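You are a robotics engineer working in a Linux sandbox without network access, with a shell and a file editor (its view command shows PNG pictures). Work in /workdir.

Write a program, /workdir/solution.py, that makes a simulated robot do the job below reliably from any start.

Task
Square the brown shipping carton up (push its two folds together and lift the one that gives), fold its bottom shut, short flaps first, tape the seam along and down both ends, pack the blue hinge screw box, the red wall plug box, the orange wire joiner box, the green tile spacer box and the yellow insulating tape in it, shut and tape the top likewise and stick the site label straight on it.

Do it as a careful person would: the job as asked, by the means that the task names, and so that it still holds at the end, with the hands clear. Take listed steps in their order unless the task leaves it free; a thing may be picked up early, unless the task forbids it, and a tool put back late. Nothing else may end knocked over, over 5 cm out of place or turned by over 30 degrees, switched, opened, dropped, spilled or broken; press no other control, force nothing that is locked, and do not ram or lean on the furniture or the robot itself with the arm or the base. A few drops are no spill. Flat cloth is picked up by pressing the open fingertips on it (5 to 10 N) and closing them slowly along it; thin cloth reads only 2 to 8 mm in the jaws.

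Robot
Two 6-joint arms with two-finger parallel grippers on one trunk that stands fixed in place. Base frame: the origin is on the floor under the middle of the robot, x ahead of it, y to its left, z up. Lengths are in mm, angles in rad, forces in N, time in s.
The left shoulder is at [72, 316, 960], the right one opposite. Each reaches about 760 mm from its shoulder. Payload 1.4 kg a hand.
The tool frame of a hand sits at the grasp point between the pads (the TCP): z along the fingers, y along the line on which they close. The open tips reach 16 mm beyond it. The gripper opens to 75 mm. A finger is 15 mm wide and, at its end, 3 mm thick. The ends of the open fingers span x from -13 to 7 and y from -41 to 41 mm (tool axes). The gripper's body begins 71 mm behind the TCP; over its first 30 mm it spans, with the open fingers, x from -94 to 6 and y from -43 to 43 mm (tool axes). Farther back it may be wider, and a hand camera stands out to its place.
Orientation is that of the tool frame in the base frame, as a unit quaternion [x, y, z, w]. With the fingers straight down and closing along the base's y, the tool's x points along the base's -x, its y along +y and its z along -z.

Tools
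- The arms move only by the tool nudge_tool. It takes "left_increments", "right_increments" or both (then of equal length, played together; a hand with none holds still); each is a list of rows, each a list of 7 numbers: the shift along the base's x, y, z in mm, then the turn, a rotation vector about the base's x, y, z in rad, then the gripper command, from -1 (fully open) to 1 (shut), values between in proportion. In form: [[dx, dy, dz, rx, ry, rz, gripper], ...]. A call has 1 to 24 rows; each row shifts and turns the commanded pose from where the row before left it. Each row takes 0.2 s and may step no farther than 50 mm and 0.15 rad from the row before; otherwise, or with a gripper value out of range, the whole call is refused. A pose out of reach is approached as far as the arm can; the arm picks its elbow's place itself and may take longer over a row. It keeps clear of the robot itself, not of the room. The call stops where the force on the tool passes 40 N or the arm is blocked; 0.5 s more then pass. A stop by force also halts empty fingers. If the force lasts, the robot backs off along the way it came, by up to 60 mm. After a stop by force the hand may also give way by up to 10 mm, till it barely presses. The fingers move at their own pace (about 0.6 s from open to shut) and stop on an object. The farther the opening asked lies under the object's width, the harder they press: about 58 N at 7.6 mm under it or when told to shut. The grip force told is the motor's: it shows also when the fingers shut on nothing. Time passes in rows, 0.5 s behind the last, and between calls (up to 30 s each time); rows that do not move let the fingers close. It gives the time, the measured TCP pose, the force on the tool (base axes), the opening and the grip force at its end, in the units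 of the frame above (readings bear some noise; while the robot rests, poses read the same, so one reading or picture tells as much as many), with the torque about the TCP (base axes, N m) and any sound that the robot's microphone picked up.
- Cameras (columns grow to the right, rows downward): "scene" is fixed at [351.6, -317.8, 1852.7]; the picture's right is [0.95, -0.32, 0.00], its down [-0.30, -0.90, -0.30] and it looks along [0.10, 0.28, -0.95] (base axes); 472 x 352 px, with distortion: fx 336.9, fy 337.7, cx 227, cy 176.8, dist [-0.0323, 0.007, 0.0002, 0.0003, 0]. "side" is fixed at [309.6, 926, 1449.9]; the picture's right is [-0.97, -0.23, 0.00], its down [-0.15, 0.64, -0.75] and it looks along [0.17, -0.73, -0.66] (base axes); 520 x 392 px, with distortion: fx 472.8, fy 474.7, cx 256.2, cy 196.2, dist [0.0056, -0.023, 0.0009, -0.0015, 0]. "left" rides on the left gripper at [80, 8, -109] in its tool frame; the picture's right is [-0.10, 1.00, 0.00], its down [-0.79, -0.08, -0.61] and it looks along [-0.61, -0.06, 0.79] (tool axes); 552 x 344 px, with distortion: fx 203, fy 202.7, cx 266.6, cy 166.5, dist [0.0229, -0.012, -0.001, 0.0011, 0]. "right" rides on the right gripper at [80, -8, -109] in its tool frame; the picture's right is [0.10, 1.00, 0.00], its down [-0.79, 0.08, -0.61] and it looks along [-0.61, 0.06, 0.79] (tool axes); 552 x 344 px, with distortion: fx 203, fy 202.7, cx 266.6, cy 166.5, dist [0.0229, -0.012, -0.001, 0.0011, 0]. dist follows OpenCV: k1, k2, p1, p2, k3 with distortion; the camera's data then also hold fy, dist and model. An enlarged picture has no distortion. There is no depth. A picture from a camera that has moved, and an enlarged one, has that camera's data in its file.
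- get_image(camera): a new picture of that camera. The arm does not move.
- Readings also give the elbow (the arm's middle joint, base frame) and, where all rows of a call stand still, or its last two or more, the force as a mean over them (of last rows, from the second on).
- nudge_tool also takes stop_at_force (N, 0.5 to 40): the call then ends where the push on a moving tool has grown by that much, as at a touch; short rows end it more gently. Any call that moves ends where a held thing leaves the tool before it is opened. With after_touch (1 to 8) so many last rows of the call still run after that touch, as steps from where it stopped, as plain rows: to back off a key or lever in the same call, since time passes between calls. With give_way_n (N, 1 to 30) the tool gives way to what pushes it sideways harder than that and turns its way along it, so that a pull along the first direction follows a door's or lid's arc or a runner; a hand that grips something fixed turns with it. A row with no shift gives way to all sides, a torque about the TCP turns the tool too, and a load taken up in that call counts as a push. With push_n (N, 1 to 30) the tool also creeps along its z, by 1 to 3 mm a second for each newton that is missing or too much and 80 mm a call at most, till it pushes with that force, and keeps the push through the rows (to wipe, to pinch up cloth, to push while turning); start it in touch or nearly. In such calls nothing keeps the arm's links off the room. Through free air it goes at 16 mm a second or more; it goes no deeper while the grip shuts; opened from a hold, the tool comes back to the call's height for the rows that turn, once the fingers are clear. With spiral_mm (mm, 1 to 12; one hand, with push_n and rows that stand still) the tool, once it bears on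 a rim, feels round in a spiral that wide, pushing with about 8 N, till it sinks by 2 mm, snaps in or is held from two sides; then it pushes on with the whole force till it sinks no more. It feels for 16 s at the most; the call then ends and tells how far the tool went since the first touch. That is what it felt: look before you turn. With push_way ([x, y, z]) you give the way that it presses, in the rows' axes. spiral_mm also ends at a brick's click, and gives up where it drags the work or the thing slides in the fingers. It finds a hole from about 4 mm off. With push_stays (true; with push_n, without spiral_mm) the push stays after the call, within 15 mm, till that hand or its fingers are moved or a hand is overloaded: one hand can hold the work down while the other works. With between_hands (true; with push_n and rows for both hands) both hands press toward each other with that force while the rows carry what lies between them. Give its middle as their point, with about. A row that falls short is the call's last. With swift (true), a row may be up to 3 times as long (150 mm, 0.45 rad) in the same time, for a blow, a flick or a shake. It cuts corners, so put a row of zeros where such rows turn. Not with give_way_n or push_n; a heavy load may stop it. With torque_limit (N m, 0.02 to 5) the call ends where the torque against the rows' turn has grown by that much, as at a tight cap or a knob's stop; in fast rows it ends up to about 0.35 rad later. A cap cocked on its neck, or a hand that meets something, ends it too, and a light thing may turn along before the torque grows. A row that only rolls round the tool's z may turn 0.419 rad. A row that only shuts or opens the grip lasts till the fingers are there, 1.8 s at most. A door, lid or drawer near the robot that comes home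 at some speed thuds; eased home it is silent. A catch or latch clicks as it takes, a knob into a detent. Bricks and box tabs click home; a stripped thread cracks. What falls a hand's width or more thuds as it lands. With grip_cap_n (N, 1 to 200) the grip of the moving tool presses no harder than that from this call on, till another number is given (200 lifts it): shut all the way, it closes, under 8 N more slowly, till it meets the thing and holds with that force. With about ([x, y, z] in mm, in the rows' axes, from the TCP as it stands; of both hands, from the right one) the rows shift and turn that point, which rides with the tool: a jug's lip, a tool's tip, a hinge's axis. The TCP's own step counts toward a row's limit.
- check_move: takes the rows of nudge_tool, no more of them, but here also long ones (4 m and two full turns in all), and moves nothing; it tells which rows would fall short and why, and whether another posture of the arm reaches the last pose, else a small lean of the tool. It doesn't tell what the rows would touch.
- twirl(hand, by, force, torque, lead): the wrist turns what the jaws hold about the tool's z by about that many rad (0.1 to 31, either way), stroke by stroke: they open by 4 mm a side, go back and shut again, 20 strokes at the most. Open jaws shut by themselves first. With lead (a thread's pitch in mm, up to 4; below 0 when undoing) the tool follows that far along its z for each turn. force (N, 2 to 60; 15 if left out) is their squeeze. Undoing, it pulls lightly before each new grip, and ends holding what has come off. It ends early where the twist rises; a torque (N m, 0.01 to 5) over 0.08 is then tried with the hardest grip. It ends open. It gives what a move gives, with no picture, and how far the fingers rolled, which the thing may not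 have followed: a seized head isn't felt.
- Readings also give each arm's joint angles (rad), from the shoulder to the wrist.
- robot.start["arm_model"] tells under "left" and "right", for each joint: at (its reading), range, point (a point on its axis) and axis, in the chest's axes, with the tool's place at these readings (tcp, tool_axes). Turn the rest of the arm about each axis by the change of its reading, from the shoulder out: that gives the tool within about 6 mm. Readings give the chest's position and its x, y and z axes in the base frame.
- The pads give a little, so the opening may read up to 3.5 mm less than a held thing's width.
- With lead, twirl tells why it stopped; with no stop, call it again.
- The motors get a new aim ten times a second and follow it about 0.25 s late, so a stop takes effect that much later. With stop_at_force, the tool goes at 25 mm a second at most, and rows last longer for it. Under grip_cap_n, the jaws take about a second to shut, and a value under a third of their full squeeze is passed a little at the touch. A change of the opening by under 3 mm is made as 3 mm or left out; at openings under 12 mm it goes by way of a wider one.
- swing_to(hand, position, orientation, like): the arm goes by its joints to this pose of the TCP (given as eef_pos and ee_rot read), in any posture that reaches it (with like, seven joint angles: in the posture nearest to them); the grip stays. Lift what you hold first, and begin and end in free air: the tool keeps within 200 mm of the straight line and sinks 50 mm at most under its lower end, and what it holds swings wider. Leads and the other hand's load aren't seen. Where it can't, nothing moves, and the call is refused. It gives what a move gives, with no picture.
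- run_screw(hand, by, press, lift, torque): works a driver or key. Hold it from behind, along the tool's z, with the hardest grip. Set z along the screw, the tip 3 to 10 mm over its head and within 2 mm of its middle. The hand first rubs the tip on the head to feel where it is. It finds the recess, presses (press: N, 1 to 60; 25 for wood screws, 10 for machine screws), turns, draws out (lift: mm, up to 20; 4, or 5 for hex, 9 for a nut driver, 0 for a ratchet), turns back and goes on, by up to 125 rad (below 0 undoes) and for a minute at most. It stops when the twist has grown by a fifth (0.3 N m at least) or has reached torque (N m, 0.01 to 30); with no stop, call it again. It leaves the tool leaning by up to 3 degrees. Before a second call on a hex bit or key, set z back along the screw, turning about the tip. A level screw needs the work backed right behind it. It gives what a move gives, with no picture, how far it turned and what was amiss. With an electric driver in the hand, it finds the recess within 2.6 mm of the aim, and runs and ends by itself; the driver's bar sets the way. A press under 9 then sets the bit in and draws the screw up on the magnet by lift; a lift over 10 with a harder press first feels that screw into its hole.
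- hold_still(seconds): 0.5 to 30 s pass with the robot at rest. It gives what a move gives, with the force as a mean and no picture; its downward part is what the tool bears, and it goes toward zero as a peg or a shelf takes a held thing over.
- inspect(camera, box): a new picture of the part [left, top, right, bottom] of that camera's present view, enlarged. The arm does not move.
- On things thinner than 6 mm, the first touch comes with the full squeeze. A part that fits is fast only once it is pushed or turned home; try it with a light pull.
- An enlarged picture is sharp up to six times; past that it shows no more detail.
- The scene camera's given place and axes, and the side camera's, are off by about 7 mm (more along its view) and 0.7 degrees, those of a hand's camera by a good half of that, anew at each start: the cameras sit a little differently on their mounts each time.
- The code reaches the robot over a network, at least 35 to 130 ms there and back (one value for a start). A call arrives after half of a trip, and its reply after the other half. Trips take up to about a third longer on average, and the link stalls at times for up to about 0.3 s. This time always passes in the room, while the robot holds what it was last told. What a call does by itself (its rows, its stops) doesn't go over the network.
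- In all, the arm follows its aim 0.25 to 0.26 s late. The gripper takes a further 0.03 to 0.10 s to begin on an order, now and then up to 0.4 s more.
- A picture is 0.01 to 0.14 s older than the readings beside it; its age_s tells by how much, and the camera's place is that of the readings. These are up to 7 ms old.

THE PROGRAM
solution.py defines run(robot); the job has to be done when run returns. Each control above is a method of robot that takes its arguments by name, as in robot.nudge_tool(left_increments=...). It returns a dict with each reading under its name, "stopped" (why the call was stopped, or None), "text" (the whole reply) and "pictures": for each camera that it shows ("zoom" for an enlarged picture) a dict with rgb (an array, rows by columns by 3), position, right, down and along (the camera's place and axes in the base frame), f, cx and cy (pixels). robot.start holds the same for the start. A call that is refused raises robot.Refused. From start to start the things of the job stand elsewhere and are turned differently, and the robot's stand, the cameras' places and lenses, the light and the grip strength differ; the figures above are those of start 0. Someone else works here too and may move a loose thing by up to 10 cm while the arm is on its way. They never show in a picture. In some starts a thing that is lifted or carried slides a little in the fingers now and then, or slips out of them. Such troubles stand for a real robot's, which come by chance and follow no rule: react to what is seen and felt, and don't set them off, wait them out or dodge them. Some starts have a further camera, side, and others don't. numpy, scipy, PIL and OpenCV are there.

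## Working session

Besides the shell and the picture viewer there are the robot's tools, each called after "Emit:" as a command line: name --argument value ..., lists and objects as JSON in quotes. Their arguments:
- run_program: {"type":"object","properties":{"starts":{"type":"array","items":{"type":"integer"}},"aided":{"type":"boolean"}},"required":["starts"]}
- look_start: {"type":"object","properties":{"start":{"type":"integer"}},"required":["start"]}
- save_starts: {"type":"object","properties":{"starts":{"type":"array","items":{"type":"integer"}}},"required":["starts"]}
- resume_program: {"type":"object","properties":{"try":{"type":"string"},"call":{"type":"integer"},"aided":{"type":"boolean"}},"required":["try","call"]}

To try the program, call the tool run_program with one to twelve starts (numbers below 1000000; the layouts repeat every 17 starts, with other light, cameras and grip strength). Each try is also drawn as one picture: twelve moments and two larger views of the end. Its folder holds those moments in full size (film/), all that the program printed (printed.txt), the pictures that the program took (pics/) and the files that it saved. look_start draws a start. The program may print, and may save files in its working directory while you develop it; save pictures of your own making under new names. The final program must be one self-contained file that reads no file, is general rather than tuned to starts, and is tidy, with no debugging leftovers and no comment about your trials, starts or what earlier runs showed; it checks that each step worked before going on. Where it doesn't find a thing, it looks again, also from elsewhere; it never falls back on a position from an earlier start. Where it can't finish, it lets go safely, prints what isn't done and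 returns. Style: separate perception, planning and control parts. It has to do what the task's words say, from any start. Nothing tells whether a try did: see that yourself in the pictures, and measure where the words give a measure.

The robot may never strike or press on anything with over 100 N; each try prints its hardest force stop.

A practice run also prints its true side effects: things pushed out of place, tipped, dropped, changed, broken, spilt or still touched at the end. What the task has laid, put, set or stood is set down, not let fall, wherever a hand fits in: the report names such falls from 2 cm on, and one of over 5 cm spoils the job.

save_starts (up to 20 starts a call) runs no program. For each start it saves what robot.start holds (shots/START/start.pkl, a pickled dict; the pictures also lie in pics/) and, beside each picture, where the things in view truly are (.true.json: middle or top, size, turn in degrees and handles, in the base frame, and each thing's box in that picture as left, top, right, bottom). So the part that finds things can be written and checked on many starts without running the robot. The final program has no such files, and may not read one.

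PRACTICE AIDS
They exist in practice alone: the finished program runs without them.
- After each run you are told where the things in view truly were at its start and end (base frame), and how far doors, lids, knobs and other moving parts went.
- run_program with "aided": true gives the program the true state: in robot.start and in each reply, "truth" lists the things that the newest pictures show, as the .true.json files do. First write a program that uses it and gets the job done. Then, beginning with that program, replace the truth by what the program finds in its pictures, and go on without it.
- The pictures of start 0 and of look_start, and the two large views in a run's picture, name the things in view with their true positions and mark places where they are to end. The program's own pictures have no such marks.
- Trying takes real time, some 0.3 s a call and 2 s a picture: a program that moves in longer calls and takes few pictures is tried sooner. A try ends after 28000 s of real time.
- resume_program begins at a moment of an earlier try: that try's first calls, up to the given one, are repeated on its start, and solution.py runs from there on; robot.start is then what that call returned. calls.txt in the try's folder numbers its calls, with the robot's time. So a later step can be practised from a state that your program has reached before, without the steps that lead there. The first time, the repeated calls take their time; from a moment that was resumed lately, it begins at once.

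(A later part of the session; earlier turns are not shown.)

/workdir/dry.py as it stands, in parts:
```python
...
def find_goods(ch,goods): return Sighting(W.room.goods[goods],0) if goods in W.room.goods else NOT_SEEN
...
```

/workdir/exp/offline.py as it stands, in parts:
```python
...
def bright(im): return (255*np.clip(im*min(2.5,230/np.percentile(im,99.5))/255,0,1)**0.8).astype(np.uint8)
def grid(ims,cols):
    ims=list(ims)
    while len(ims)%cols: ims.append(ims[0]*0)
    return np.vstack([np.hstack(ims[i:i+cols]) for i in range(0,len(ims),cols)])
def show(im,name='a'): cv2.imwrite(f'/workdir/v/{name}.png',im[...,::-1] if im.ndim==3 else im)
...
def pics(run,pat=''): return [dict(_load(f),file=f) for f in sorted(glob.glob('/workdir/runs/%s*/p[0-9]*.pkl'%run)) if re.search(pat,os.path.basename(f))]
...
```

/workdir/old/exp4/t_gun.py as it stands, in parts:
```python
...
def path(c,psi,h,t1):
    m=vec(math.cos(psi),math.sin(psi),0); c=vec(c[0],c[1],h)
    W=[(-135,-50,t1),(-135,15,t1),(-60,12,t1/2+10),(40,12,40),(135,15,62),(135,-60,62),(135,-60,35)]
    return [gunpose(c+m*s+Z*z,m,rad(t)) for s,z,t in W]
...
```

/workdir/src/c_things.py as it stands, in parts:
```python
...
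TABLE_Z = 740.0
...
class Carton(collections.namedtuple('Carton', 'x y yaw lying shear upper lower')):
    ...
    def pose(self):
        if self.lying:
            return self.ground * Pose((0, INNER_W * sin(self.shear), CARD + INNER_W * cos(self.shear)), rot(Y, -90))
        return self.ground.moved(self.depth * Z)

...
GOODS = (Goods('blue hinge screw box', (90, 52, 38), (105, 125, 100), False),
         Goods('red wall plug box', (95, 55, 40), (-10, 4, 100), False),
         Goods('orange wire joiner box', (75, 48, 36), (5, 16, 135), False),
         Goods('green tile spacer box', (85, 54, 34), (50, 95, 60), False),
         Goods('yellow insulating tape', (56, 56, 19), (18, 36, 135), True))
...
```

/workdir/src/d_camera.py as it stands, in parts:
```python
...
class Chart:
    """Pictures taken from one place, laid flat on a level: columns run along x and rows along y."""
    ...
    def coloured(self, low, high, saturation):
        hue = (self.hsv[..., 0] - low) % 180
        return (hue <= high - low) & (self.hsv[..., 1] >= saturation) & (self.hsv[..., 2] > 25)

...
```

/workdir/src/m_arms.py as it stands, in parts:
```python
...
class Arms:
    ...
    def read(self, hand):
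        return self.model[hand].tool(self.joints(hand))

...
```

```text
truly, at the start (base frame, mm): brown shipping carton middle [381.0, 43.0, 742.0], turned -83.0 degrees; blue hinge screw box middle [375.0, 400.0, 759.0], turned -103.0 degrees; brown shipping carton inside top [337.0, 38.0, 828.0], turned -83.0 degrees; red wall plug box middle [339.0, 281.0, 760.0], turned -111.0 degrees; orange wire joiner box middle [573.0, 176.0, 758.0], turned 96.0 degrees; green tile spacer box middle [454.0, 230.0, 757.0], turned 12.0 degrees; yellow insulating tape middle [524.0, 382.0, 749.0], turned 116.0 degrees; site label middle [334.0, -505.0, 815.0], turned -113.0 degrees; brown shipping carton back bottom flap middle [308.0, -137.0, 752.0], turned to 0.0 degrees (shut 90.0, open 0.0); brown shipping carton back wall middle [401.0, -126.0, 752.0], turned to 178.0 degrees (shut 90.0, open 0.0); brown shipping carton front bottom flap middle [288.0, 32.0, 742.0], turned to 0.0 degrees (shut 90.0, open 0.0); brown shipping carton left bottom flap middle [288.0, 67.0, 749.0], turned to 0.0 degrees (shut 90.0, open 0.0); brown shipping carton back top flap middle [495.0, -114.0, 752.0], turned to 0.0 degrees (shut 90.0, open 0.0); brown shipping carton left wall middle [377.0, 78.0, 749.0], turned to 2.0 degrees (shut 90.0, open 0.0); brown shipping carton front top flap middle [474.0, 54.0, 742.0], turned to 0.0 degrees (shut 90.0, open 0.0); brown shipping carton left top flap middle [466.0, 89.0, 749.0], turned to 0.0 degrees (shut 90.0, open 0.0)
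truly, at the end (base frame, mm): brown shipping carton middle [520.0, -18.0, 792.0], turned -89.0 degrees; brown shipping carton inside top [433.0, -19.0, 748.0], turned -89.0 degrees; red wall plug box middle [407.0, -82.0, 767.0], turned 94.0 degrees; orange wire joiner box middle [481.0, 9.0, 764.0], turned -96.0 degrees; green tile spacer box middle [401.0, 13.0, 764.0], turned -90.0 degrees; yellow insulating tape middle [446.0, -80.0, 796.0], turned 104.0 degrees; site label middle [384.0, -21.0, 846.0], turned 9.0 degrees; label feeder middle [358.0, -515.0, 777.0], turned -113.0 degrees; red tape gun middle [446.0, -376.0, 769.0], turned -7.0 degrees
truly, parts that move: brown shipping carton back bottom flap turns from 90 (shut) to 0 (open) degrees: 0 at the start, -12.7 to 90.3 on the way, 90 at the end; brown shipping carton back wall turns from 90 (shut) to 0 (open) degrees: 178 at the start, 45 to 178 on the way, 91.3 at the end; brown shipping carton front bottom flap turns from 90 (shut) to 0 (open) degrees: 0 at the start, -1.6 to 90.3 on the way, 90 at the end; brown shipping carton left bottom flap turns from 90 (shut) to 0 (open) degrees: 0 at the start, -0.4 to 121.1 on the way, 89.7 at the end; brown shipping carton back top flap turns from 90 (shut) to 0 (open) degrees: 0 at the start, -2 to 90.3 on the way, 90.2 at the end; brown shipping carton left wall turns from 90 (shut) to 0 (open) degrees: 2 at the start, 2 to 89.8 on the way, 88.7 at the end; brown shipping carton front top flap turns from 90 (shut) to 0 (open) degrees: 0 at the start, -9.3 to 90.3 on the way, 90.1 at the end; brown shipping carton left top flap turns from 90 (shut) to 0 (open) degrees: 0 at the start, 0 to 120.9 on the way, 89.9 at the end
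reached the end, cpu 120

start 58: the program ran to its end; ended at 1284 s after 1037 calls; force stops 0; side effects: none; picture: runs/085_start58/film.png
truly, at the start (base frame, mm): brown shipping carton middle [463.0, 18.0, 742.0], turned -107.0 degrees; blue hinge screw box middle [353.0, 404.0, 759.0], turned 166.0 degrees; brown shipping carton inside top [421.0, 31.0, 828.0], turned -107.0 degrees; red wall plug box middle [424.0, 232.0, 760.0], turned -176.0 degrees; orange wire joiner box middle [457.0, 330.0, 758.0], turned 107.0 degrees; green tile spacer box middle [617.0, 207.0, 757.0], turned -137.0 degrees; yellow insulating tape middle [557.0, 375.0, 749.0], turned -154.0 degrees; site label middle [349.0, -523.0, 815.0], turned -104.0 degrees; label feeder middle [374.0, -529.0, 777.0], turned -104.0 degrees; red tape gun middle [496.0, -359.0, 769.0], turned -5.0 degrees; brown shipping carton right wall middle [403.0, -178.0, 745.0], turned to 2.0 degrees (shut 90.0, open 0.0); brown shipping carton right bottom flap middle [317.0, -152.0, 745.0], turned to -0.0 degrees (shut 90.0, open 0.0); brown shipping carton back wall middle [413.0, -144.0, 752.0], turned to 178.0 degrees (shut 90.0, open 0.0); brown shipping carton back bottom flap middle [324.0, -117.0, 752.0], turned to 0.0 degrees (shut 90.0, open 0.0); brown shipping carton back top flap middle [503.0, -172.0, 752.0], turned to 0.0 degrees (shut 90.0, open 0.0)
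truly, at the end (base frame, mm): brown shipping carton middle [520.0, -8.0, 792.0], turned -91.0 degrees; brown shipping carton inside top [434.0, -7.0, 748.0], turned -91.0 degrees; red wall plug box middle [405.0, -77.0, 767.0], turned 91.0 degrees; orange wire joiner box middle [480.0, 19.0, 764.0], turned 90.0 degrees; green tile spacer box middle [407.0, 18.0, 763.0], turned 89.0 degrees; yellow insulating tape middle [443.0, -71.0, 796.0], turned 164.0 degrees; site label middle [397.0, -4.0, 845.0], turned -1.0 degrees; label feeder middle [374.0, -529.0, 777.0], turned -104.0 degrees; red tape gun middle [495.0, -360.0, 769.0], turned -5.0 degrees
truly, parts that move: brown shipping carton right wall turns from 90 (shut) to 0 (open) degrees: 2 at the start, 2 to 135 on the way, 88.3 at the end; brown shipping carton right bottom flap turns from 90 (shut) to 0 (open) degrees: -0 at the start, -0.1 to 119.2 on the way, 89.7 at the end; brown shipping carton back wall turns from 90 (shut) to 0 (open) degrees: 178 at the start, 45 to 178 on the way, 91.7 at the end; brown shipping carton back bottom flap turns from 90 (shut) to 0 (open) degrees: 0 at the start, -12.7 to 90.3 on the way, 90 at the end; brown shipping carton back top flap turns from 90 (shut) to 0 (open) degrees: 0 at the start, -1.8 to 90.3 on the way, 90.1 at the end; brown shipping carton left bottom flap turns from 90 (shut) to 0 (open) degrees: 0 at the start, 0 to 121.8 on the way, 89.7 at the end; brown shipping carton left wall turns from 90 (shut) to 0 (open) degrees: 2 at the start, 2 to 89.1 on the way, 88.3 at the end; brown shipping carton front bottom flap turns from 90 (shut) to 0 (open) degrees: 0 at the start, -1.2 to 90.3 on the way, 90 at the end
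reached the end, cpu 89

start 59: the program ran to its end; ended at 1236 s after 969 calls; force stops 0; side effects: none; picture: runs/085_start59/film.png
truly, at the start (base frame, mm): brown shipping carton middle [470.0, 0.0, 742.0], turned -90.0 degrees; blue hinge screw box middle [334.0, 324.0, 759.0], turned 128.0 degrees; brown shipping carton inside top [425.0, 0.0, 828.0], turned -90.0 degrees; red wall plug box middle [338.0, 191.0, 760.0], turned 36.0 degrees; orange wire joiner box middle [647.0, 234.0, 758.0], turned 154.0 degrees; green tile spacer box middle [455.0, 246.0, 757.0], turned -9.0 degrees; yellow insulating tape middle [480.0, 332.0, 749.0], turned 23.0 degrees; site label middle [390.0, -515.0, 815.0], turned -90.0 degrees; label feeder middle [416.0, -515.0, 777.0], turned -90.0 degrees; red tape gun middle [494.0, -391.0, 769.0], turned 2.0 degrees; brown shipping carton right bottom flap middle [380.0, -205.0, 745.0], turned to -0.0 degrees (shut 90.0, open 0.0); brown shipping carton back bottom flap middle [376.0, -170.0, 752.0], turned to 0.0 degrees (shut 90.0, open 0.0); brown shipping carton back wall middle [470.0, -170.0, 752.0], turned to 178.0 degrees (shut 90.0, open 0.0); brown shipping carton back top flap middle [564.0, -170.0, 752.0], turned to 0.0 degrees (shut 90.0, open 0.0)
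truly, at the end (base frame, mm): brown shipping carton middle [516.0, -10.0, 792.0], turned -88.0 degrees; blue hinge screw box middle [479.0, -78.0, 766.0], turned 90.0 degrees; brown shipping carton inside top [430.0, -12.0, 748.0], turned -88.0 degrees; red wall plug box middle [402.0, -78.0, 767.0], turned -87.0 degrees; orange wire joiner box middle [477.0, 15.0, 764.0], turned 82.0 degrees; green tile spacer box middle [395.0, 21.0, 764.0], turned -91.0 degrees; yellow insulating tape middle [444.0, -70.0, 796.0], turned 18.0 degrees; site label middle [395.0, -15.0, 845.0], turned 0.0 degrees; label feeder middle [416.0, -515.0, 777.0], turned -90.0 degrees; red tape gun middle [514.0, -380.0, 769.0], turned 0.0 degrees
truly, parts that move: brown shipping carton right bottom flap turns from 90 (shut) to 0 (open) degrees: -0 at the start, -0 to 121.6 on the way, 89.7 at the end; brown shipping carton back bottom flap turns from 90 (shut) to 0 (open) degrees: 0 at the start, -13.6 to 90.3 on the way, 90 at the end; brown shipping carton back wall turns from 90 (shut) to 0 (open) degrees: 178 at the start, 45 to 178 on the way, 90.4 at the end; brown shipping carton back top flap turns from 90 (shut) to 0 (open) degrees: 0 at the start, -2.1 to 90.3 on the way, 90 at the end; brown shipping carton left bottom flap turns from 90 (shut) to 0 (open) degrees: 0 at the start, 0 to 121.6 on the way, 89.7 at the end; brown shipping carton left wall turns from 90 (shut) to 0 (open) degrees: 2 at the start, 2 to 89.6 on the way, 89.6 at the end; brown shipping carton left top flap turns from 90 (shut) to 0 (open) degrees: 0 at the start, 0 to 121.5 on the way, 89.8 at the end; brown shipping carton front bottom flap turns from 90 (shut) to 0 (open) degrees: 0 at the start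, -1.8 to 90.3 on the way, 90 at the end
reached the end, cpu 86

start 60: the program ran to its end; ended at 1626 s after 1397 calls; force stops 0; side effects: none; picture: runs/085_start60/film.png
truly, at the start (base frame, mm): brown shipping carton middle [437.0, 26.0, 742.0], turned -83.0 degrees; blue hinge screw box middle [430.0, 354.0, 759.0], turned 91.0 degrees; brown shipping carton inside top [393.0, 20.0, 828.0], turned -83.0 degrees; red wall plug box middle [337.0, 291.0, 760.0], turned -116.0 degrees; orange wire joiner box middle [633.0, 298.0, 758.0], turned 80.0 degrees; green tile spacer box middle [538.0, 265.0, 757.0], turned 119.0 degrees; yellow insulating tape middle [641.0, 444.0, 749.0], turned 59.0 degrees; site label middle [450.0, -507.0, 815.0], turned -78.0 degrees; brown shipping carton front bottom flap middle [344.0, 14.0, 742.0], turned to 0.0 degrees (shut 90.0, open 0.0); brown shipping carton left bottom flap middle [344.0, 49.0, 749.0], turned to 0.0 degrees (shut 90.0, open 0.0); brown shipping carton back bottom flap middle [366.0, -155.0, 752.0], turned to 0.0 degrees (shut 90.0, open 0.0); brown shipping carton right bottom flap middle [374.0, -189.0, 745.0], turned to -0.0 degrees (shut 90.0, open 0.0); brown shipping carton left wall middle [433.0, 61.0, 749.0], turned to 2.0 degrees (shut 90.0, open 0.0); brown shipping carton back wall middle [459.0, -143.0, 752.0], turned to 178.0 degrees (shut 90.0, open 0.0); brown shipping carton right wall middle [464.0, -178.0, 745.0], turned to 2.0 degrees (shut 90.0, open 0.0); brown shipping carton front top flap middle [530.0, 38.0, 742.0], turned to 0.0 degrees (shut 90.0, open 0.0)
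truly, at the end (base frame, mm): brown shipping carton middle [528.0, -3.0, 792.0], turned -88.0 degrees; blue hinge screw box middle [492.0, -70.0, 766.0], turned 92.0 degrees; brown shipping carton inside top [441.0, -7.0, 748.0], turned -88.0 degrees; red wall plug box middle [414.0, -77.0, 767.0], turned 92.0 degrees; orange wire joiner box middle [492.0, 20.0, 764.0], turned 93.0 degrees; green tile spacer box middle [408.0, 17.0, 763.0], turned 93.0 degrees; yellow insulating tape middle [454.0, -62.0, 796.0], turned -17.0 degrees; site label middle [401.0, -8.0, 845.0], turned 5.0 degrees; label feeder middle [475.0, -502.0, 777.0], turned -78.0 degrees
truly, parts that move: brown shipping carton front bottom flap turns from 90 (shut) to 0 (open) degrees: 0 at the start, -2.1 to 90.3 on the way, 90 at the end; brown shipping carton left bottom flap turns from 90 (shut) to 0 (open) degrees: 0 at the start, 0 to 122.6 on the way, 89.7 at the end; brown shipping carton back bottom flap turns from 90 (shut) to 0 (open) degrees: 0 at the start, -14.2 to 90.3 on the way, 90 at the end; brown shipping carton right bottom flap turns from 90 (shut) to 0 (open) degrees: -0 at the start, -0 to 122.3 on the way, 89.7 at the end; brown shipping carton left wall turns from 90 (shut) to 0 (open) degrees: 2 at the start, 2 to 88.9 on the way, 88.2 at the end; brown shipping carton back wall turns from 90 (shut) to 0 (open) degrees: 178 at the start, 45 to 178 on the way, 91.8 at the end; brown shipping carton right wall turns from 90 (shut) to 0 (open) degrees: 2 at the start, 2 to 135 on the way, 88.2 at the end; brown shipping carton front top flap turns from 90 (shut) to 0 (open) degrees: 0 at the start, -10.4 to 90.3 on the way, 90.1 at the end
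reached the end, cpu 145

start 61: the program ran to its end; ended at 1212 s after 961 calls; force stops 0; side effects: none; picture: runs/085_start61/film.png
truly, at the start (base frame, mm): brown shipping carton middle [435.0, -18.0, 742.0], turned -99.0 degrees; blue hinge screw box middle [531.0, 406.0, 759.0], turned 177.0 degrees; brown shipping carton inside top [391.0, -11.0, 828.0], turned -99.0 degrees; red wall plug box middle [316.0, 202.0, 760.0], turned -4.0 degrees; orange wire joiner box middle [426.0, 370.0, 758.0], turned 85.0 degrees; green tile spacer box middle [559.0, 228.0, 757.0], turned 108.0 degrees; yellow insulating tape middle [271.0, 311.0, 749.0], turned -108.0 degrees; site label middle [373.0, -533.0, 815.0], turned -115.0 degrees; brown shipping carton back bottom flap middle [316.0, -171.0, 752.0], turned to 0.0 degrees (shut 90.0, open 0.0); brown shipping carton front bottom flap middle [343.0, -4.0, 742.0], turned to 0.0 degrees (shut 90.0, open 0.0); brown shipping carton left bottom flap middle [352.0, 30.0, 749.0], turned to 0.0 degrees (shut 90.0, open 0.0); brown shipping carton right bottom flap middle [314.0, -207.0, 745.0], turned to -0.0 degrees (shut 90.0, open 0.0); brown shipping carton back wall middle [409.0, -186.0, 752.0], turned to 178.0 degrees (shut 90.0, open 0.0); brown shipping carton left wall middle [441.0, 16.0, 749.0], turned to 2.0 degrees (shut 90.0, open 0.0); brown shipping carton right wall middle [403.0, -221.0, 745.0], turned to 2.0 degrees (shut 90.0, open 0.0); brown shipping carton back top flap middle [501.0, -201.0, 752.0], turned to 0.0 degrees (shut 90.0, open 0.0)
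truly, at the end (base frame, mm): brown shipping carton middle [524.0, -14.0, 792.0], turned -91.0 degrees; blue hinge screw box middle [480.0, -80.0, 766.0], turned 88.0 degrees; brown shipping carton inside top [437.0, -13.0, 748.0], turned -91.0 degrees; red wall plug box middle [410.0, -84.0, 767.0], turned -88.0 degrees; green tile spacer box middle [406.0, 17.0, 764.0], turned -90.0 degrees; yellow insulating tape middle [446.0, -74.0, 796.0], turned -141.0 degrees; site label middle [397.0, -17.0, 845.0], turned 1.0 degrees; label feeder middle [397.0, -545.0, 777.0], turned -115.0 degrees; red tape gun middle [394.0, -404.0, 769.0], turned 1.0 degrees
truly, parts that move: brown shipping carton back bottom flap turns from 90 (shut) to 0 (open) degrees: 0 at the start, -13.3 to 90.3 on the way, 90 at the end; brown shipping carton front bottom flap turns from 90 (shut) to 0 (open) degrees: 0 at the start, -1.9 to 90.3 on the way, 90 at the end; brown shipping carton left bottom flap turns from 90 (shut) to 0 (open) degrees: 0 at the start, -0.4 to 120.2 on the way, 89.7 at the end; brown shipping carton right bottom flap turns from 90 (shut) to 0 (open) degrees: -0 at the start, -0 to 119.4 on the way, 89.7 at the end; brown shipping carton back wall turns from 90 (shut) to 0 (open) degrees: 178 at the start, 45 to 178 on the way, 91.4 at the end; brown shipping carton left wall turns from 90 (shut) to 0 (open) degrees: 2 at the start, 2 to 89.8 on the way, 88.6 at the end; brown shipping carton right wall turns from 90 (shut) to 0 (open) degrees: 2 at the start, 2 to 135 on the way, 88.6 at the end; brown shipping carton back top flap turns from 90 (shut) to 0 (open) degrees: 0 at the start, -1.7 to 90.3 on the way, 90.1 at the end
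reached the end, cpu 83

start 62: the program ran to its end; ended at 1441 s after 1148 calls; force stops 0; side effects: none; picture: runs/085_start62/film.png
truly, at the start (base frame, mm): brown shipping carton middle [420.0, 0.0, 742.0], turned -90.0 degrees; blue hinge screw box middle [291.0, 390.0, 759.0], turned -43.0 degrees; brown shipping carton inside top [375.0, 0.0, 828.0], turned -90.0 degrees; red wall plug box middle [340.0, 195.0, 760.0], turned -2.0 degrees; orange wire joiner box middle [301.0, 267.0, 758.0], turned -178.0 degrees; green tile spacer box middle [478.0, 179.0, 757.0], turned -174.0 degrees; yellow insulating tape middle [590.0, 227.0, 749.0], turned 121.0 degrees; site label middle [340.0, -515.0, 815.0], turned -90.0 degrees; brown shipping carton back bottom flap middle [326.0, -170.0, 752.0], turned to 0.0 degrees (shut 90.0, open 0.0); brown shipping carton front bottom flap middle [326.0, 0.0, 742.0], turned to 0.0 degrees (shut 90.0, open 0.0); brown shipping carton back wall middle [420.0, -170.0, 752.0], turned to 178.0 degrees (shut 90.0, open 0.0); brown shipping carton right bottom flap middle [330.0, -205.0, 745.0], turned to -0.0 degrees (shut 90.0, open 0.0); brown shipping carton left bottom flap middle [330.0, 35.0, 749.0], turned to 0.0 degrees (shut 90.0, open 0.0); brown shipping carton right wall middle [420.0, -205.0, 745.0], turned to 2.0 degrees (shut 90.0, open 0.0); brown shipping carton left wall middle [420.0, 35.0, 749.0], turned to 2.0 degrees (shut 90.0, open 0.0); brown shipping carton back top flap middle [514.0, -170.0, 752.0], turned to 0.0 degrees (shut 90.0, open 0.0)
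truly, at the end (base frame, mm): brown shipping carton middle [530.0, -8.0, 792.0], turned -91.0 degrees; blue hinge screw box middle [489.0, -75.0, 766.0], turned -92.0 degrees; brown shipping carton inside top [443.0, -7.0, 748.0], turned -91.0 degrees; red wall plug box middle [415.0, -74.0, 767.0], turned -83.0 degrees; orange wire joiner box middle [492.0, 19.0, 764.0], turned 88.0 degrees; green tile spacer box middle [418.0, 19.0, 763.0], turned 92.0 degrees; yellow insulating tape middle [454.0, -67.0, 796.0], turned 20.0 degrees; site label middle [402.0, -5.0, 845.0], turned 2.0 degrees; label feeder middle [366.0, -515.0, 777.0], turned -90.0 degrees; red tape gun middle [442.0, -379.0, 769.0], turned 3.0 degrees
truly, parts that move: brown shipping carton back bottom flap turns from 90 (shut) to 0 (open) degrees: 0 at the start, -12.8 to 90.3 on the way, 90 at the end; brown shipping carton front bottom flap turns from 90 (shut) to 0 (open) degrees: 0 at the start, -0.2 to 90.3 on the way, 90 at the end; brown shipping carton back wall turns from 90 (shut) to 0 (open) degrees: 178 at the start, 45 to 178 on the way, 91.6 at the end; brown shipping carton right bottom flap turns from 90 (shut) to 0 (open) degrees: -0 at the start, -0 to 120 on the way, 89.7 at the end; brown shipping carton left bottom flap turns from 90 (shut) to 0 (open) degrees: 0 at the start, 0 to 121 on the way, 89.7 at the end; brown shipping carton right wall turns from 90 (shut) to 0 (open) degrees: 2 at the start, 2 to 135 on the way, 88.4 at the end; brown shipping carton left wall turns from 90 (shut) to 0 (open) degrees: 2 at the start, 2 to 89.7 on the way, 88.4 at the end; brown shipping carton back top flap turns from 90 (shut) to 0 (open) degrees: 0 at the start, -2 to 90.3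 on the way, 90.1 at the end
reached the end, cpu 96

start 63: the program ran to its end; ended at 1161 s after 1004 calls; force stops 0; side effects: none; picture: runs/085_start63/film.png
truly, at the start (base frame, mm): brown shipping carton middle [377.0, 121.0, 742.0], turned -75.0 degrees; blue hinge screw box middle [359.0, 471.0, 759.0], turned 131.0 degrees; brown shipping carton inside top [334.0, 110.0, 828.0], turned -75.0 degrees; red wall plug box middle [513.0, 355.0, 760.0], turned -79.0 degrees; orange wire joiner box middle [508.0, 530.0, 758.0], turned 128.0 degrees; green tile spacer box middle [638.0, 459.0, 757.0], turned -112.0 degrees; yellow insulating tape middle [354.0, 373.0, 749.0], turned 176.0 degrees; site label middle [490.0, -396.0, 815.0], turned -81.0 degrees; label feeder middle [515.0, -392.0, 777.0], turned -81.0 degrees; brown shipping carton left wall middle [368.0, 155.0, 749.0], turned to 2.0 degrees (shut 90.0, open 0.0); brown shipping carton left bottom flap middle [281.0, 132.0, 749.0], turned to 0.0 degrees (shut 90.0, open 0.0); brown shipping carton left top flap middle [456.0, 177.0, 749.0], turned to 0.0 degrees (shut 90.0, open 0.0); brown shipping carton front bottom flap middle [286.0, 97.0, 742.0], turned to 0.0 degrees (shut 90.0, open 0.0); brown shipping carton right bottom flap middle [342.0, -100.0, 745.0], turned to -0.0 degrees (shut 90.0, open 0.0); brown shipping carton front top flap middle [468.0, 144.0, 742.0], turned to 0.0 degrees (shut 90.0, open 0.0); brown shipping carton back bottom flap middle [329.0, -67.0, 752.0], turned to 0.0 degrees (shut 90.0, open 0.0)
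truly, at the end (base frame, mm): brown shipping carton middle [516.0, -6.0, 792.0], turned -90.0 degrees; blue hinge screw box middle [473.0, -77.0, 766.0], turned 88.0 degrees; brown shipping carton inside top [429.0, -6.0, 748.0], turned -90.0 degrees; red wall plug box middle [399.0, -73.0, 767.0], turned -90.0 degrees; orange wire joiner box middle [477.0, 24.0, 765.0], turned 84.0 degrees; green tile spacer box middle [638.0, 459.0, 757.0], turned -112.0 degrees; yellow insulating tape middle [354.0, 373.0, 749.0], turned 176.0 degrees; site label middle [489.0, -396.0, 815.0], turned -81.0 degrees; label feeder middle [515.0, -392.0, 777.0], turned -81.0 degrees
truly, parts that move: brown shipping carton left wall turns from 90 (shut) to 0 (open) degrees: 2 at the start, 2 to 89.6 on the way, 88.2 at the end; brown shipping carton left bottom flap turns from 90 (shut) to 0 (open) degrees: 0 at the start, 0 to 122.4 on the way, 89.9 at the end; brown shipping carton left top flap turns from 90 (shut) to 0 (open) degrees: 0 at the start, 0 to 0 on the way, 0 at the end; brown shipping carton front bottom flap turns from 90 (shut) to 0 (open) degrees: 0 at the start, -1.9 to 90.3 on the way, 90.2 at the end; brown shipping carton right bottom flap turns from 90 (shut) to 0 (open) degrees: -0 at the start, -0 to 121.1 on the way, 89.9 at the end; brown shipping carton front top flap turns from 90 (shut) to 0 (open) degrees: 0 at the start, -9.6 to 2.7 on the way, 1 at the end; brown shipping carton back bottom flap turns from 90 (shut) to 0 (open) degrees: 0 at the start, -14.6 to 90.3 on the way, 90.1 at the end; brown shipping carton right wall turns from 90 (shut) to 0 (open) degrees: 2 at the start, 2 to 135 on the way, 88.2 at the end
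gave up at 17 packing the green tile spacer box the green tile spacer box is not to be made out from the hand

start 64: the program ran to its end; ended at 1391 s after 1152 calls; force stops 0; side effects: none; picture: runs/085_start64/film.png
truly, at the start (base frame, mm): brown shipping carton middle [370.0, 0.0, 742.0], turned -90.0 degrees; blue hinge screw box middle [246.0, 322.0, 759.0], turned -175.0 degrees; brown shipping carton inside top [325.0, 0.0, 828.0], turned -90.0 degrees; red wall plug box middle [274.0, 216.0, 760.0], turned -159.0 degrees; orange wire joiner box middle [346.0, 375.0, 758.0], turned 93.0 degrees; green tile spacer box middle [393.0, 260.0, 757.0], turned -102.0 degrees; yellow insulating tape middle [517.0, 308.0, 749.0], turned -164.0 degrees; site label middle [290.0, -515.0, 815.0], turned -90.0 degrees; brown shipping carton back bottom flap middle [276.0, -170.0, 752.0], turned to 0.0 degrees (shut 90.0, open 0.0); brown shipping carton front bottom flap middle [276.0, 0.0, 742.0], turned to 0.0 degrees (shut 90.0, open 0.0); brown shipping carton left bottom flap middle [280.0, 35.0, 749.0], turned to 0.0 degrees (shut 90.0, open 0.0); brown shipping carton right bottom flap middle [280.0, -205.0, 745.0], turned to -0.0 degrees (shut 90.0, open 0.0); brown shipping carton back wall middle [370.0, -170.0, 752.0], turned to 178.0 degrees (shut 90.0, open 0.0); brown shipping carton left wall middle [370.0, 35.0, 749.0], turned to 2.0 degrees (shut 90.0, open 0.0); brown shipping carton right wall middle [370.0, -205.0, 745.0], turned to 2.0 degrees (shut 90.0, open 0.0); brown shipping carton back top flap middle [464.0, -170.0, 752.0], turned to 0.0 degrees (shut 90.0, open 0.0)
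truly, at the end (base frame, mm): brown shipping carton middle [521.0, -13.0, 792.0], turned -89.0 degrees; blue hinge screw box middle [484.0, -81.0, 766.0], turned 89.0 degrees; brown shipping carton inside top [434.0, -15.0, 748.0], turned -89.0 degrees; red wall plug box middle [407.0, -80.0, 767.0], turned 91.0 degrees; green tile spacer box middle [400.0, 15.0, 764.0], turned -89.0 degrees; yellow insulating tape middle [450.0, -73.0, 796.0], turned 150.0 degrees; site label middle [386.0, -14.0, 846.0], turned 4.0 degrees; label feeder middle [316.0, -515.0, 777.0], turned -90.0 degrees; red tape gun middle [401.0, -383.0, 769.0], turned 3.0 degrees
truly, parts that move: brown shipping carton back bottom flap turns from 90 (shut) to 0 (open) degrees: 0 at the start, -13.5 to 90.3 on the way, 90 at the end; brown shipping carton front bottom flap turns from 90 (shut) to 0 (open) degrees: 0 at the start, -3 to 90.3 on the way, 90 at the end; brown shipping carton left bottom flap turns from 90 (shut) to 0 (open) degrees: 0 at the start, -0.1 to 121.7 on the way, 89.7 at the end; brown shipping carton right bottom flap turns from 90 (shut) to 0 (open) degrees: -0 at the start, -0 to 121.6 on the way, 89.7 at the end; brown shipping carton back wall turns from 90 (shut) to 0 (open) degrees: 178 at the start, 45 to 178 on the way, 90 at the end; brown shipping carton left wall turns from 90 (shut) to 0 (open) degrees: 2 at the start, 2 to 90.4 on the way, 90 at the end; brown shipping carton right wall turns from 90 (shut) to 0 (open) degrees: 2 at the start, 2 to 135 on the way, 90 at the end; brown shipping carton back top flap turns from 90 (shut) to 0 (open) degrees: 0 at the start, -2 to 90.3 on the way, 90.2 at the end
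reached the end, cpu 98

start 65: the program ran to its end; ended at 1161 s after 926 calls; force stops 0; side effects: none; picture: runs/085_start65/film.png
truly, at the start (base frame, mm): brown shipping carton middle [393.0, -15.0, 742.0], turned -82.0 degrees; blue hinge screw box middle [431.0, 293.0, 759.0], turned 123.0 degrees; brown shipping carton inside top [349.0, -21.0, 828.0], turned -82.0 degrees; red wall plug box middle [434.0, 170.0, 760.0], turned -9.0 degrees; orange wire joiner box middle [330.0, 293.0, 758.0], turned 76.0 degrees; green tile spacer box middle [567.0, 261.0, 757.0], turned -98.0 degrees; yellow insulating tape middle [699.0, 267.0, 749.0], turned 84.0 degrees; site label middle [354.0, -528.0, 815.0], turned -120.0 degrees; brown shipping carton back bottom flap middle [324.0, -196.0, 752.0], turned to 0.0 degrees (shut 90.0, open 0.0); brown shipping carton front bottom flap middle [300.0, -28.0, 742.0], turned to 0.0 degrees (shut 90.0, open 0.0); brown shipping carton back wall middle [417.0, -183.0, 752.0], turned to 178.0 degrees (shut 90.0, open 0.0); brown shipping carton right bottom flap middle [332.0, -230.0, 745.0], turned to -0.0 degrees (shut 90.0, open 0.0); brown shipping carton left bottom flap middle [299.0, 7.0, 749.0], turned to 0.0 degrees (shut 90.0, open 0.0); brown shipping carton right wall middle [421.0, -218.0, 745.0], turned to 2.0 degrees (shut 90.0, open 0.0); brown shipping carton left wall middle [388.0, 20.0, 749.0], turned to 2.0 degrees (shut 90.0, open 0.0); brown shipping carton back top flap middle [509.0, -170.0, 752.0], turned to 0.0 degrees (shut 90.0, open 0.0)
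truly, at the end (base frame, mm): brown shipping carton middle [519.0, -9.0, 792.0], turned -88.0 degrees; blue hinge screw box middle [483.0, -78.0, 766.0], turned 89.0 degrees; brown shipping carton inside top [432.0, -11.0, 748.0], turned -88.0 degrees; red wall plug box middle [407.0, -76.0, 767.0], turned -88.0 degrees; orange wire joiner box middle [475.0, 18.0, 764.0], turned 94.0 degrees; green tile spacer box middle [400.0, 18.0, 764.0], turned -91.0 degrees; yellow insulating tape middle [446.0, -75.0, 796.0], turned 43.0 degrees; site label middle [390.0, -13.0, 845.0], turned 4.0 degrees; label feeder middle [376.0, -541.0, 777.0], turned -120.0 degrees; red tape gun middle [454.0, -366.0, 769.0], turned -1.0 degrees
truly, parts that move: brown shipping carton back bottom flap turns from 90 (shut) to 0 (open) degrees: 0 at the start, -12.1 to 90.3 on the way, 90 at the end; brown shipping carton front bottom flap turns from 90 (shut) to 0 (open) degrees: 0 at the start, -3.7 to 90.3 on the way, 90 at the end; brown shipping carton back wall turns from 90 (shut) to 0 (open) degrees: 178 at the start, 45 to 178 on the way, 90.7 at the end; brown shipping carton right bottom flap turns from 90 (shut) to 0 (open) degrees: -0 at the start, -0 to 119.8 on the way, 89.7 at the end; brown shipping carton left bottom flap turns from 90 (shut) to 0 (open) degrees: 0 at the start, -0.3 to 121 on the way, 89.7 at the end; brown shipping carton right wall turns from 90 (shut) to 0 (open) degrees: 2 at the start, 2 to 135 on the way, 89.3 at the end; brown shipping carton left wall turns from 90 (shut) to 0 (open) degrees: 2 at the start, 2 to 89.9 on the way, 89.3 at the end; brown shipping carton back top flap turns from 90 (shut) to 0 (open) degrees: 0 at the start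, -1.9 to 90.3 on the way, 90 at the end
reached the end, cpu 74
```

```bash
cd /workdir; cp -r src bak/src_085; awk '/^== /{on=($2==13||$2==14||$2==12)} on' runs/085_start56/log.txt | cut -c1-190 | tail -42
```

```text
#465 recover:10 R(274 -513 1062) e(-3 2 -2) F(0 -0 1) w0.0
#467 recover:16 R(278 -514 1065) e(-6 3 -1) F(-1 -0 1) w0.0
#469 recover:16 L(284 513 1057) e(-4 -2 -11) F(-2 -0 -3) w51.6
== 14 packing the blue hinge screw box (resume at 469, t=624)
   !! TROUBLE at carton:14 the carton is not to be made out
   !! step failed: the carton is not to be made out
#474 wait:1
#476 recover:10 L(281 512 1052) e(-3 -2 -5) F(1 1 -1) w51.6
#478 recover:10 R(275 -514 1064) e(-3 1 -1) F(2 -0 0) w0.0
#480 recover:16 R(279 -515 1066) e(-5 2 -1) F(-2 -0 -1) w0.0
#482 recover:16 L(285 514 1059) e(-4 -1 -9) F(-0 1 -5) w51.6
== 14 packing the blue hinge screw box (resume at 482, t=634)
   !! TROUBLE at carton:14 the carton is not to be made out
   !! step failed: the carton is not to be made out
#487 wait:1
#489 recover:10 L(284 514 1056) e(-1 -0 -3) F(-0 1 -2) w51.6
#491 recover:10 R(277 -515 1065) e(-2 0 -1) F(1 -0 2) w0.0
#493 recover:16 R(279 -515 1065) e(-5 2 -1) F(-0 0 -1) w0.0
== 14 packing the blue hinge screw box (resume at 493, t=644)
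   !! TROUBLE at carton:14 the carton is not to be made out
   !! step failed: the carton is not to be made out
#498 wait:1
#500 recover:10 L(282 512 1050) e(-2 -2 -6) F(-2 -1 -6) w51.6
#502 recover:10 R(278 -514 1065) e(-2 1 -1) F(0 0 0) w0.0
#504 recover:16 R(280 -516 1064) e(-4 2 -2) F(-3 1 -2) w0.0
#506 recover:16 L(285 514 1058) e(-4 -1 -9) F(1 1 -0) w51.6
== 14 packing the blue hinge screw box (resume at 506, t=655)
   !! TROUBLE at carton:14 the carton is not to be made out
   !! step failed: the carton is not to be made out
#511 wait:1
#513 recover:10 L(283 513 1053) e(-2 -1 -5) F(-1 -2 -5) w51.6
#515 recover:10 R(278 -516 1064) e(-3 -0 -1) F(2 -1 2) w0.0
#517 recover:16 L(285 515 1059) e(-3 -0 -9) F(2 2 -0) w51.6
== 14 packing the blue hinge screw box (resume at 517, t=664)
   !! TROUBLE at carton:14 the carton is not to be made out
   !! step failed: the carton is not to be made out
#522 wait:1
#524 recover:10 L(283 513 1053) e(-3 -2 -6) F(-0 0 -2) w51.6
#526 recover:10 R(276 -514 1063) e(-2 1 -1) F(1 -1 0) w0.0
#528 recover:16 R(280 -516 1065) e(-4 2 -2) F(-1 1 -4) w0.0
#530 recover:16 L(284 514 1058) e(-4 -2 -10) F(3 2 -2) w51.2
GAVE UP the carton is not to be made out
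```

```bash
cd /workdir && awk '/^== /{on=($2==17)} on' runs/085_start63/log.txt | cut -c1-170 | head -24; sed -n '/^def note_goods/,/^def pack(/p' src/p_steps.py
```

```text
== 17 packing the green tile spacer box (resume at 575, t=768)
#579 approach_goods:2 L(290 515 1068) e(-0 1 1) F(1 0 0) w75.1
#581 approach_goods:6 L(625 427 805) e(-3 3 2) F(-5 1 0) w75.1
#584 sweep:3 R(85 -512 1014) e(-3 -0 -1) F(1 -1 0) w0.4
#586 sweep:3 L(87 512 1012) e(-1 3 0) F(1 1 1) w75.1
#595 approach_goods:6 L(626 424 803) e(-2 0 1) F(-7 1 -0) w75.1
#598 sweep:3 L(88 512 1011) e(0 4 -1) F(1 2 1) w75.1
#607 approach_goods:6 L(623 425 803) e(-6 1 1) F(-4 0 0) w75.1
#610 sweep:3 L(88 511 1011) e(-0 2 -0) F(0 1 1) w75.1
#619 approach_goods:6 L(625 427 804) e(-4 4 2) F(-4 -0 0) w75.1
   !! step failed: the green tile spacer box is not to be made out from the hand
#622 wait:1
#624 recover:10 L(622 427 799) e(-3 1 -5) F(3 0 -1) w75.1
#626 recover:10 R(82 -510 1012) e(-3 1 -1) F(0 -1 1) w0.4
#628 recover:16 R(287 -513 1066) e(-5 1 -3) F(-1 1 -3) w0.4
#630 recover:16 L(290 515 1067) e(-0 1 -0) F(2 1 0) w75.1
   SEEN S(433 -8) y-0.1 s2 (-0 2 1 -1)  TRUE S(429 -9) y0.0 s2 (1 1 0 -0) fits (1.06) 1 1.06
== 17 packing the green tile spacer box (resume at 630, t=820)
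#634 sweep:3 R(88 -512 1014) e(-1 -1 -1) F(0 0 0) w0.4
#636 sweep:3 L(87 509 1012) e(-1 0 1) F(1 2 2) w75.1
#645 approach_goods:6 L(625 428 803) e(-4 4 1) F(-5 0 -0) w75.1
#648 sweep:3 L(86 511 1011) e(-2 2 -0) F(1 2 2) w75.1
#657 approach_goods:6 L(625 424 803) e(-3 0 1) F(4 -0 -1) w75.1
#660 sweep:3 L(85 513 1012) e(-3 5 0) F(0 2 1) w75.1
def note_goods(w, chart, misfit=WELL_SEEN):
    """Notes those of the things yet to be packed that the chart shows on the table, and gives them."""
    sightings = {goods: find_goods(chart, goods) for goods in GOODS if goods not in w.room.packed}
    seen = {goods: found.pose for goods, found in sightings.items() if found.misfit < misfit and not w.room.carton.covers(found.pose.p)}
    w.room.goods.update(seen)
    return seen


def search_goods(w, goods):
    """Looks for a thing all over the left side of the table; True if it is found."""
    w.room.goods.pop(goods, None)
    return any(goods in note_goods(w, Chart(views, *AREA['left'], TABLE_Z), 2 * WELL_SEEN) for views in w.sweep('left'))


def approach_goods(w, goods):
    """Brings the open hand over a thing and looks at it from there, till it is where it was expected; gives the plan."""
    w.arms.grip({'left': 75})
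    for _ in range(4):
        require(goods in w.room.goods or search_goods(w, goods), 'the %s is not to be found' % goods.name)
        aimed, plan = w.room.goods[goods], plan_packing(w.arms.model['left'], w.room, goods, w.failed_picks)
        w.travel('left', plan.pick.backed(HOVER))
        chart = w.eyes.chart('left', aimed.p, 220)
        note_goods(w, chart)
        pose, misfit = find_goods(chart, goods)
        if pose and norm(pose.p - aimed.p) < 10 and (goods.round or abs(wrap(pose.yaw - aimed.yaw, 180)) < 10):
            return plan._replace(pick=plan.pick.moved((pose.p - aimed.p) * (misfit < WELL_SEEN)))
        if misfit < 2 * WELL_SEEN:
            w.room.goods[goods] = pose
        else:
            del w.room.goods[goods]
    raise Trouble('the %s is not to be made out from the hand' % goods.name)


def pick_up(w, goods, plan):
    arms, (_, width, height) = w.arms, goods.size
    arms.go('left', plan.pick.backed(35), step=15)
    arms.go_on('left', [plan.pick], step=12)
    require(norm(arms.read('left').p - plan.pick.p) < 10, 'the fingers do not get round the %s' % goods.name)
    arms.grip({'left': 0}, cap=14, rows=5)
    require(height - 6 < arms.width('left') < width + 7, 'the %s is not between the fingers' % goods.name)
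    held = plan.grip.inv()
    arms.load['left'] = Load(held, placed(goods_balls(goods), held), held.p, 1.0, goods)
    del w.room.goods[goods]
    arms.go('left', [plan.pick.moved(8 * Z), plan.pick.backed(50).moved(8 * Z)], step=15)


def set_down(w, goods, places):
    arms, room = w.arms, w.room
    opened = Space(arms.model['left'], hand_balls(goods.size[1] + SPARE), room.boxes())
    pose, _, place = setting_down(opened, goods, arms.load['left'].pose.inv(), places)
    inside = room.carton.covers(place.p)
    way = w.space('left').way_up(pose.moved(2 * Z), 190 if inside else 70)
    w.travel('left', way[-1])
    arms.go('left', way[:4:-1], step=16)
    arms.go_on('left', way[4::-1], step=12)
    if arms.read('left').p[2] > pose.p[2] + 7:
        arms.shift('left', -min(14, arms.read('left').p[2] - pose.p[2]) * Z, step=7)
    if arms.read('left').p[2] > pose.p[2] + 15:
        arms.go('left', way[3:], step=20)
        raise Trouble('the %s does not go down into its place' % goods.name)
    arms.load['left'] = None
    if inside:
        room.packed[goods] = room.carton.pose.inv() * place
    else:
        room.goods[goods] = place
    arms.grip({'left': arms.width('left') + SPARE + 2}, rows=2)
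    arms.go('left', way[1:], step=20, loose=True)


def pack(w, goods):
```

```bash
cd /workdir && grep -n "^== 1[1-4]" runs/085_start56/log.txt | head -6; awk '/^== /{if($2==14)c++; on=($2==13||($2==14&&c==1))} on' runs/085_start56/log.txt | cut -c1-180 | head -48; sed -n '/^def find_goods/,/^def /p' src/e_find.py; ls runs/085_start63 | grep "approach" | sed -n '4,8p'; sed -n 1,30p exp/offline.py | cut -c1-200
```

```text
195:== 11 laying it down (resume at 374, t=511)
208:== 12 standing it upright (resume at 397, t=543)
221:== 14 packing the blue hinge screw box (resume at 420, t=572)
239:== 14 packing the blue hinge screw box (resume at 454, t=612)
248:== 14 packing the blue hinge screw box (resume at 469, t=624)
256:== 14 packing the blue hinge screw box (resume at 482, t=634)
== 14 packing the blue hinge screw box (resume at 420, t=572)
#423 approach_goods:2 L(288 514 1064) e(-0 -1 -4) F(1 0 1) w75.2
#425 approach_goods:6 L(279 322 823) e(2 1 -1) F(0 0 1) w75.2
#428 pick_up:2 L(280 333 790) e(1 -2 -1) F(-0 -1 1) w75.2
#430 pick_up:3 L(281 349 758) e(1 0 -2) F(-0 0 1) w75.2
#432 pick_up:5 L(280 349 757) e(0 0 -3) F(-1 -0 1) w58.4
#434 pick_up:10 L(276 329 808) e(-2 0 -5) F(1 -1 -4) w51.6
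#436 set_down:6 L(476 -30 966) e(1 13 -2) F(-2 5 -4) w51.2 | S(398 -173) y-18.0 s2 (1 1 10 0)
#438 set_down:7 L(480 -50 870) e(3 -3 34) F(-4 5 8) w51.2 | S(389 -194) y-15.0 s2 (1 1 13 0)
#440 set_down:8 L(491 -61 812) e(12 -4 43) F(-3 4 11) w51.2 | S(395 -204) y-15.0 s2 (1 -1 46 0)
#442 set_down:10 L(493 -65 810) e(14 -9 55) F(-6 7 15) w51.6 | S(396 -209) y-14.0 s2 (1 -1 46 0)
#444 set_down:12 L(470 -40 953) e(-5 3 -15) F(-2 2 -4) w51.6 | S(387 -213) y-10.0 s2 (1 -1 23 0)
   !! step failed: the blue hinge screw box does not go down into its place
#446 wait:1
#448 recover:10 L(467 -39 943) e(-3 1 -10) F(-4 4 -5) w51.6
#450 recover:10 R(275 -515 1062) e(-5 1 -1) F(1 0 1) w0.0
#452 recover:16 R(277 -515 1064) e(-7 2 -3) F(-0 -0 -0) w0.0
#454 recover:16 L(286 514 1060) e(-3 -2 -8) F(-2 -2 -5) w51.6
def find_goods(chart, goods):
    """Tries the full colour and a paler one, for faces that glare."""
    (length, width, height), (low, high, saturation) = goods.size, goods.colour
    shape = np.vstack([ring((0, 0, s * height / 2), length / 2) for s in (-1, 1)]) if goods.round else corners(goods.size)
    patches = [p for share in (1, 0.75) for p in chart.patches(chart.coloured(low, high, share * saturation), 0.3 * length * width)[:5]]
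    return best_of(chart.fit([(shape, p)], Pose((TABLE_Z + height / 2) * Z), long_way(p) + (vec(0) if goods.round else vec(0, -35, 35, 90)))
                   for p in patches if cv2.contourArea(p) < 4.5 * length * width)


def shows_goods(view, carton, goods):
p0539_approach_goods_left.pkl
p0553_approach_goods_left.pkl
p0582_approach_goods_left.pkl
p0596_approach_goods_left.pkl
p0608_approach_goods_left.pkl
import glob,pickle,json,sys,os
for f in sorted(glob.glob('/workdir/src/[a-y]_*.py')): exec(compile(open(f).read(),f,'exec'))
np.set_printoptions(precision=1,suppress=True,linewidth=200)
def start(s): return pickle.load(open(f'/workdir/shots/{s}/start.pkl','rb'))
def truth(s):
    T={}
    for f in glob.glob(f'/workdir/shots/{s}/pics/*.true.json'):
        for t in json.load(open(f))['things']: T[t['name'].replace('brown shipping ','')]=t
    return T
def rundir(n): return glob.glob('/workdir/runs/%03d_*'%n)[0]
def bright(im): return (255*np.clip(im*min(2.5,230/np.percentile(im,99.5))/255,0,1)**0.8).astype(np.uint8)
def grid(ims,cols):
    ims=list(ims)
    while len(ims)%cols: ims.append(ims[0]*0)
    return np.vstack([np.hstack(ims[i:i+cols]) for i in range(0,len(ims),cols)])
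def show(im,name='a'): cv2.imwrite(f'/workdir/v/{name}.png',im[...,::-1] if im.ndim==3 else im)
def snaps(n,pat=''):
    return [pickle.load(open(f,'rb')) for f in sorted(glob.glob(rundir(n)+'/s[0-9]*%s*.pkl'%pat))]
def rpose(rd,h): return Pose(rd[h+'_eef_pos'],Rotation.from_quat(rd[h+'_ee_rot']).as_matrix())
def draw_balls(im,v,B,k=1,col=(0,255,0)):
    uv=v.project(B[:,:3]); d=(v.pose.inv()*B[:,:3])[:,2]
    for (a,b),dd,r in zip(uv,d,B[:,3]):
        if dd>10: cv2.circle(im,(int((a+.5)*k),int((b+.5)*k)),max(1,int(k*r*v.K[0,0]/dd)),col,1)

def snaps2(n,s,pat=''):
    return [pickle.load(open(f,'rb')) for f in sorted(glob.glob('/workdir/runs/%03d_start%d/s[0-9]*%s*.pkl'%(n,s,pat)))]
def draw_boxes(v,boxes,hidden=None,k=2,col=(0,255,0),im=None):
    if im is None: im=cv2.resize(bright(v.rgb),None,fx=k,fy=k,interpolation=cv2.INTER_CUBIC)
    P=box_edges(boxes,14); ok=in_sight(v.pose.p,P[:,2],boxes,hidden)
    for u in (v.project(P[ok,2])+.5)*k-.5: cv2.circle(im,(int(u[0]*8),int(u[1]*8)),8,col,-1,cv2.LINE_AA,3)
```

```bash
cd /workdir && export OMP_NUM_THREADS=1; sed -n 208,221p runs/085_start56/log.txt | cut -c1-190; grep -n "^def pics" -A6 exp/offline.py | cut -c1-220; rm -f v/a.png; cat > exp/t46.py <<'E'
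exec(open('/workdir/exp/offline.py').read())
A=[a for a in pics('085_start63','approach_goods') if 580<int(os.path.basename(a['file'])[1:5])<600]
ims=[]
for a in A:
    v=a['view']; g=GOODS[3]; aimed=a['room'].goods[g]
    ch=Chart([v],aimed.p[:2]-220,aimed.p[:2]+220,TABLE_Z,step=1.0); f=find_goods(ch,g)
    print(aimed.p,aimed.yaw,f.pose and f.pose.p,f.pose and f.pose.yaw,f.misfit,a['truth'][g.name]['centre'])
    m=ch.coloured(*g.colour); ims+=[cv2.resize(bright(v.rgb),(552,344)),cv2.resize(bright(ch.rgb),(552,344)),cv2.resize(np.dstack([m*255]*3).astype(np.uint8),(552,344))]
show(grid(ims[:3],3))
E
python3 exp/t46.py
```

```text
== 12 standing it upright (resume at 397, t=543)
#400 stand_up:4 L(289 515 1059) e(0 -0 -8) F(-0 -1 0) w44.0
#402 stand_up:5 L(319 -18 951) e(-3 7 22) F(0 1 -1) w44.0
#404 stand_up:5 L(321 -23 926) e(-0 2 -3) F(-1 2 0) w44.0
#406 stand_up:7 L(363 -26 913) e(-1 0 -2) F(-1 1 2) w44.0
#408 stand_up:8 L(364 -26 912) e(0 1 -3) F(1 -0 -1) w19.2
#410 stand_up:10 L(375 -30 955) e(5 -3 15) F(1 0 -0) w3.2 | L(479 -22) y-1.0 s2 (1 -10 0 -0) tilt169
#412 stand_up:12 L(472 -26 951) e(-46 -2 48) F(-2 1 -1) w2.8 | S(411 -10) y0.0 s2 (1 -2 0 -0) tilt106
#414 stand_up:12 L(519 -24 907) e(0 -0 4) F(-2 0 -1) w2.8 | S(431 -10) y0.0 s2 (1 1 0 -0)
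#416 stand_up:14 L(519 -24 906) e(0 -0 3) F(-1 1 0) w30.0 | S(431 -9) y0.0 s2 (1 1 0 0)
#418 stand_up:15 L(515 23 938) e(0 -0 -2) F(4 -1 1) w30.0
#420 carton:4 L(290 515 1064) e(2 -0 -3) F(0 1 1) w30.0
   SEEN S(435 -9) y-0.2 s2 (-0 2 1 -1)  TRUE S(431 -9) y0.0 s2 (1 1 0 0) fits (1.11 0.92) 2 1.11
== 14 packing the blue hinge screw box (resume at 420, t=572)
34:def pics(run,pat=''): return [dict(_load(f),file=f) for f in sorted(glob.glob('/workdir/runs/%s*/p[0-9]*.pkl'%run)) if re.search(pat,os.path.basename(f))]
35-Room.gun_zone=None
[642.9 461.3 757. ] 68.81405369751242 None None inf [638.0, 459.0, 757.0]
[642.9 461.3 757. ] 68.87793182770561 None None inf [638.0, 459.0, 757.0]
```

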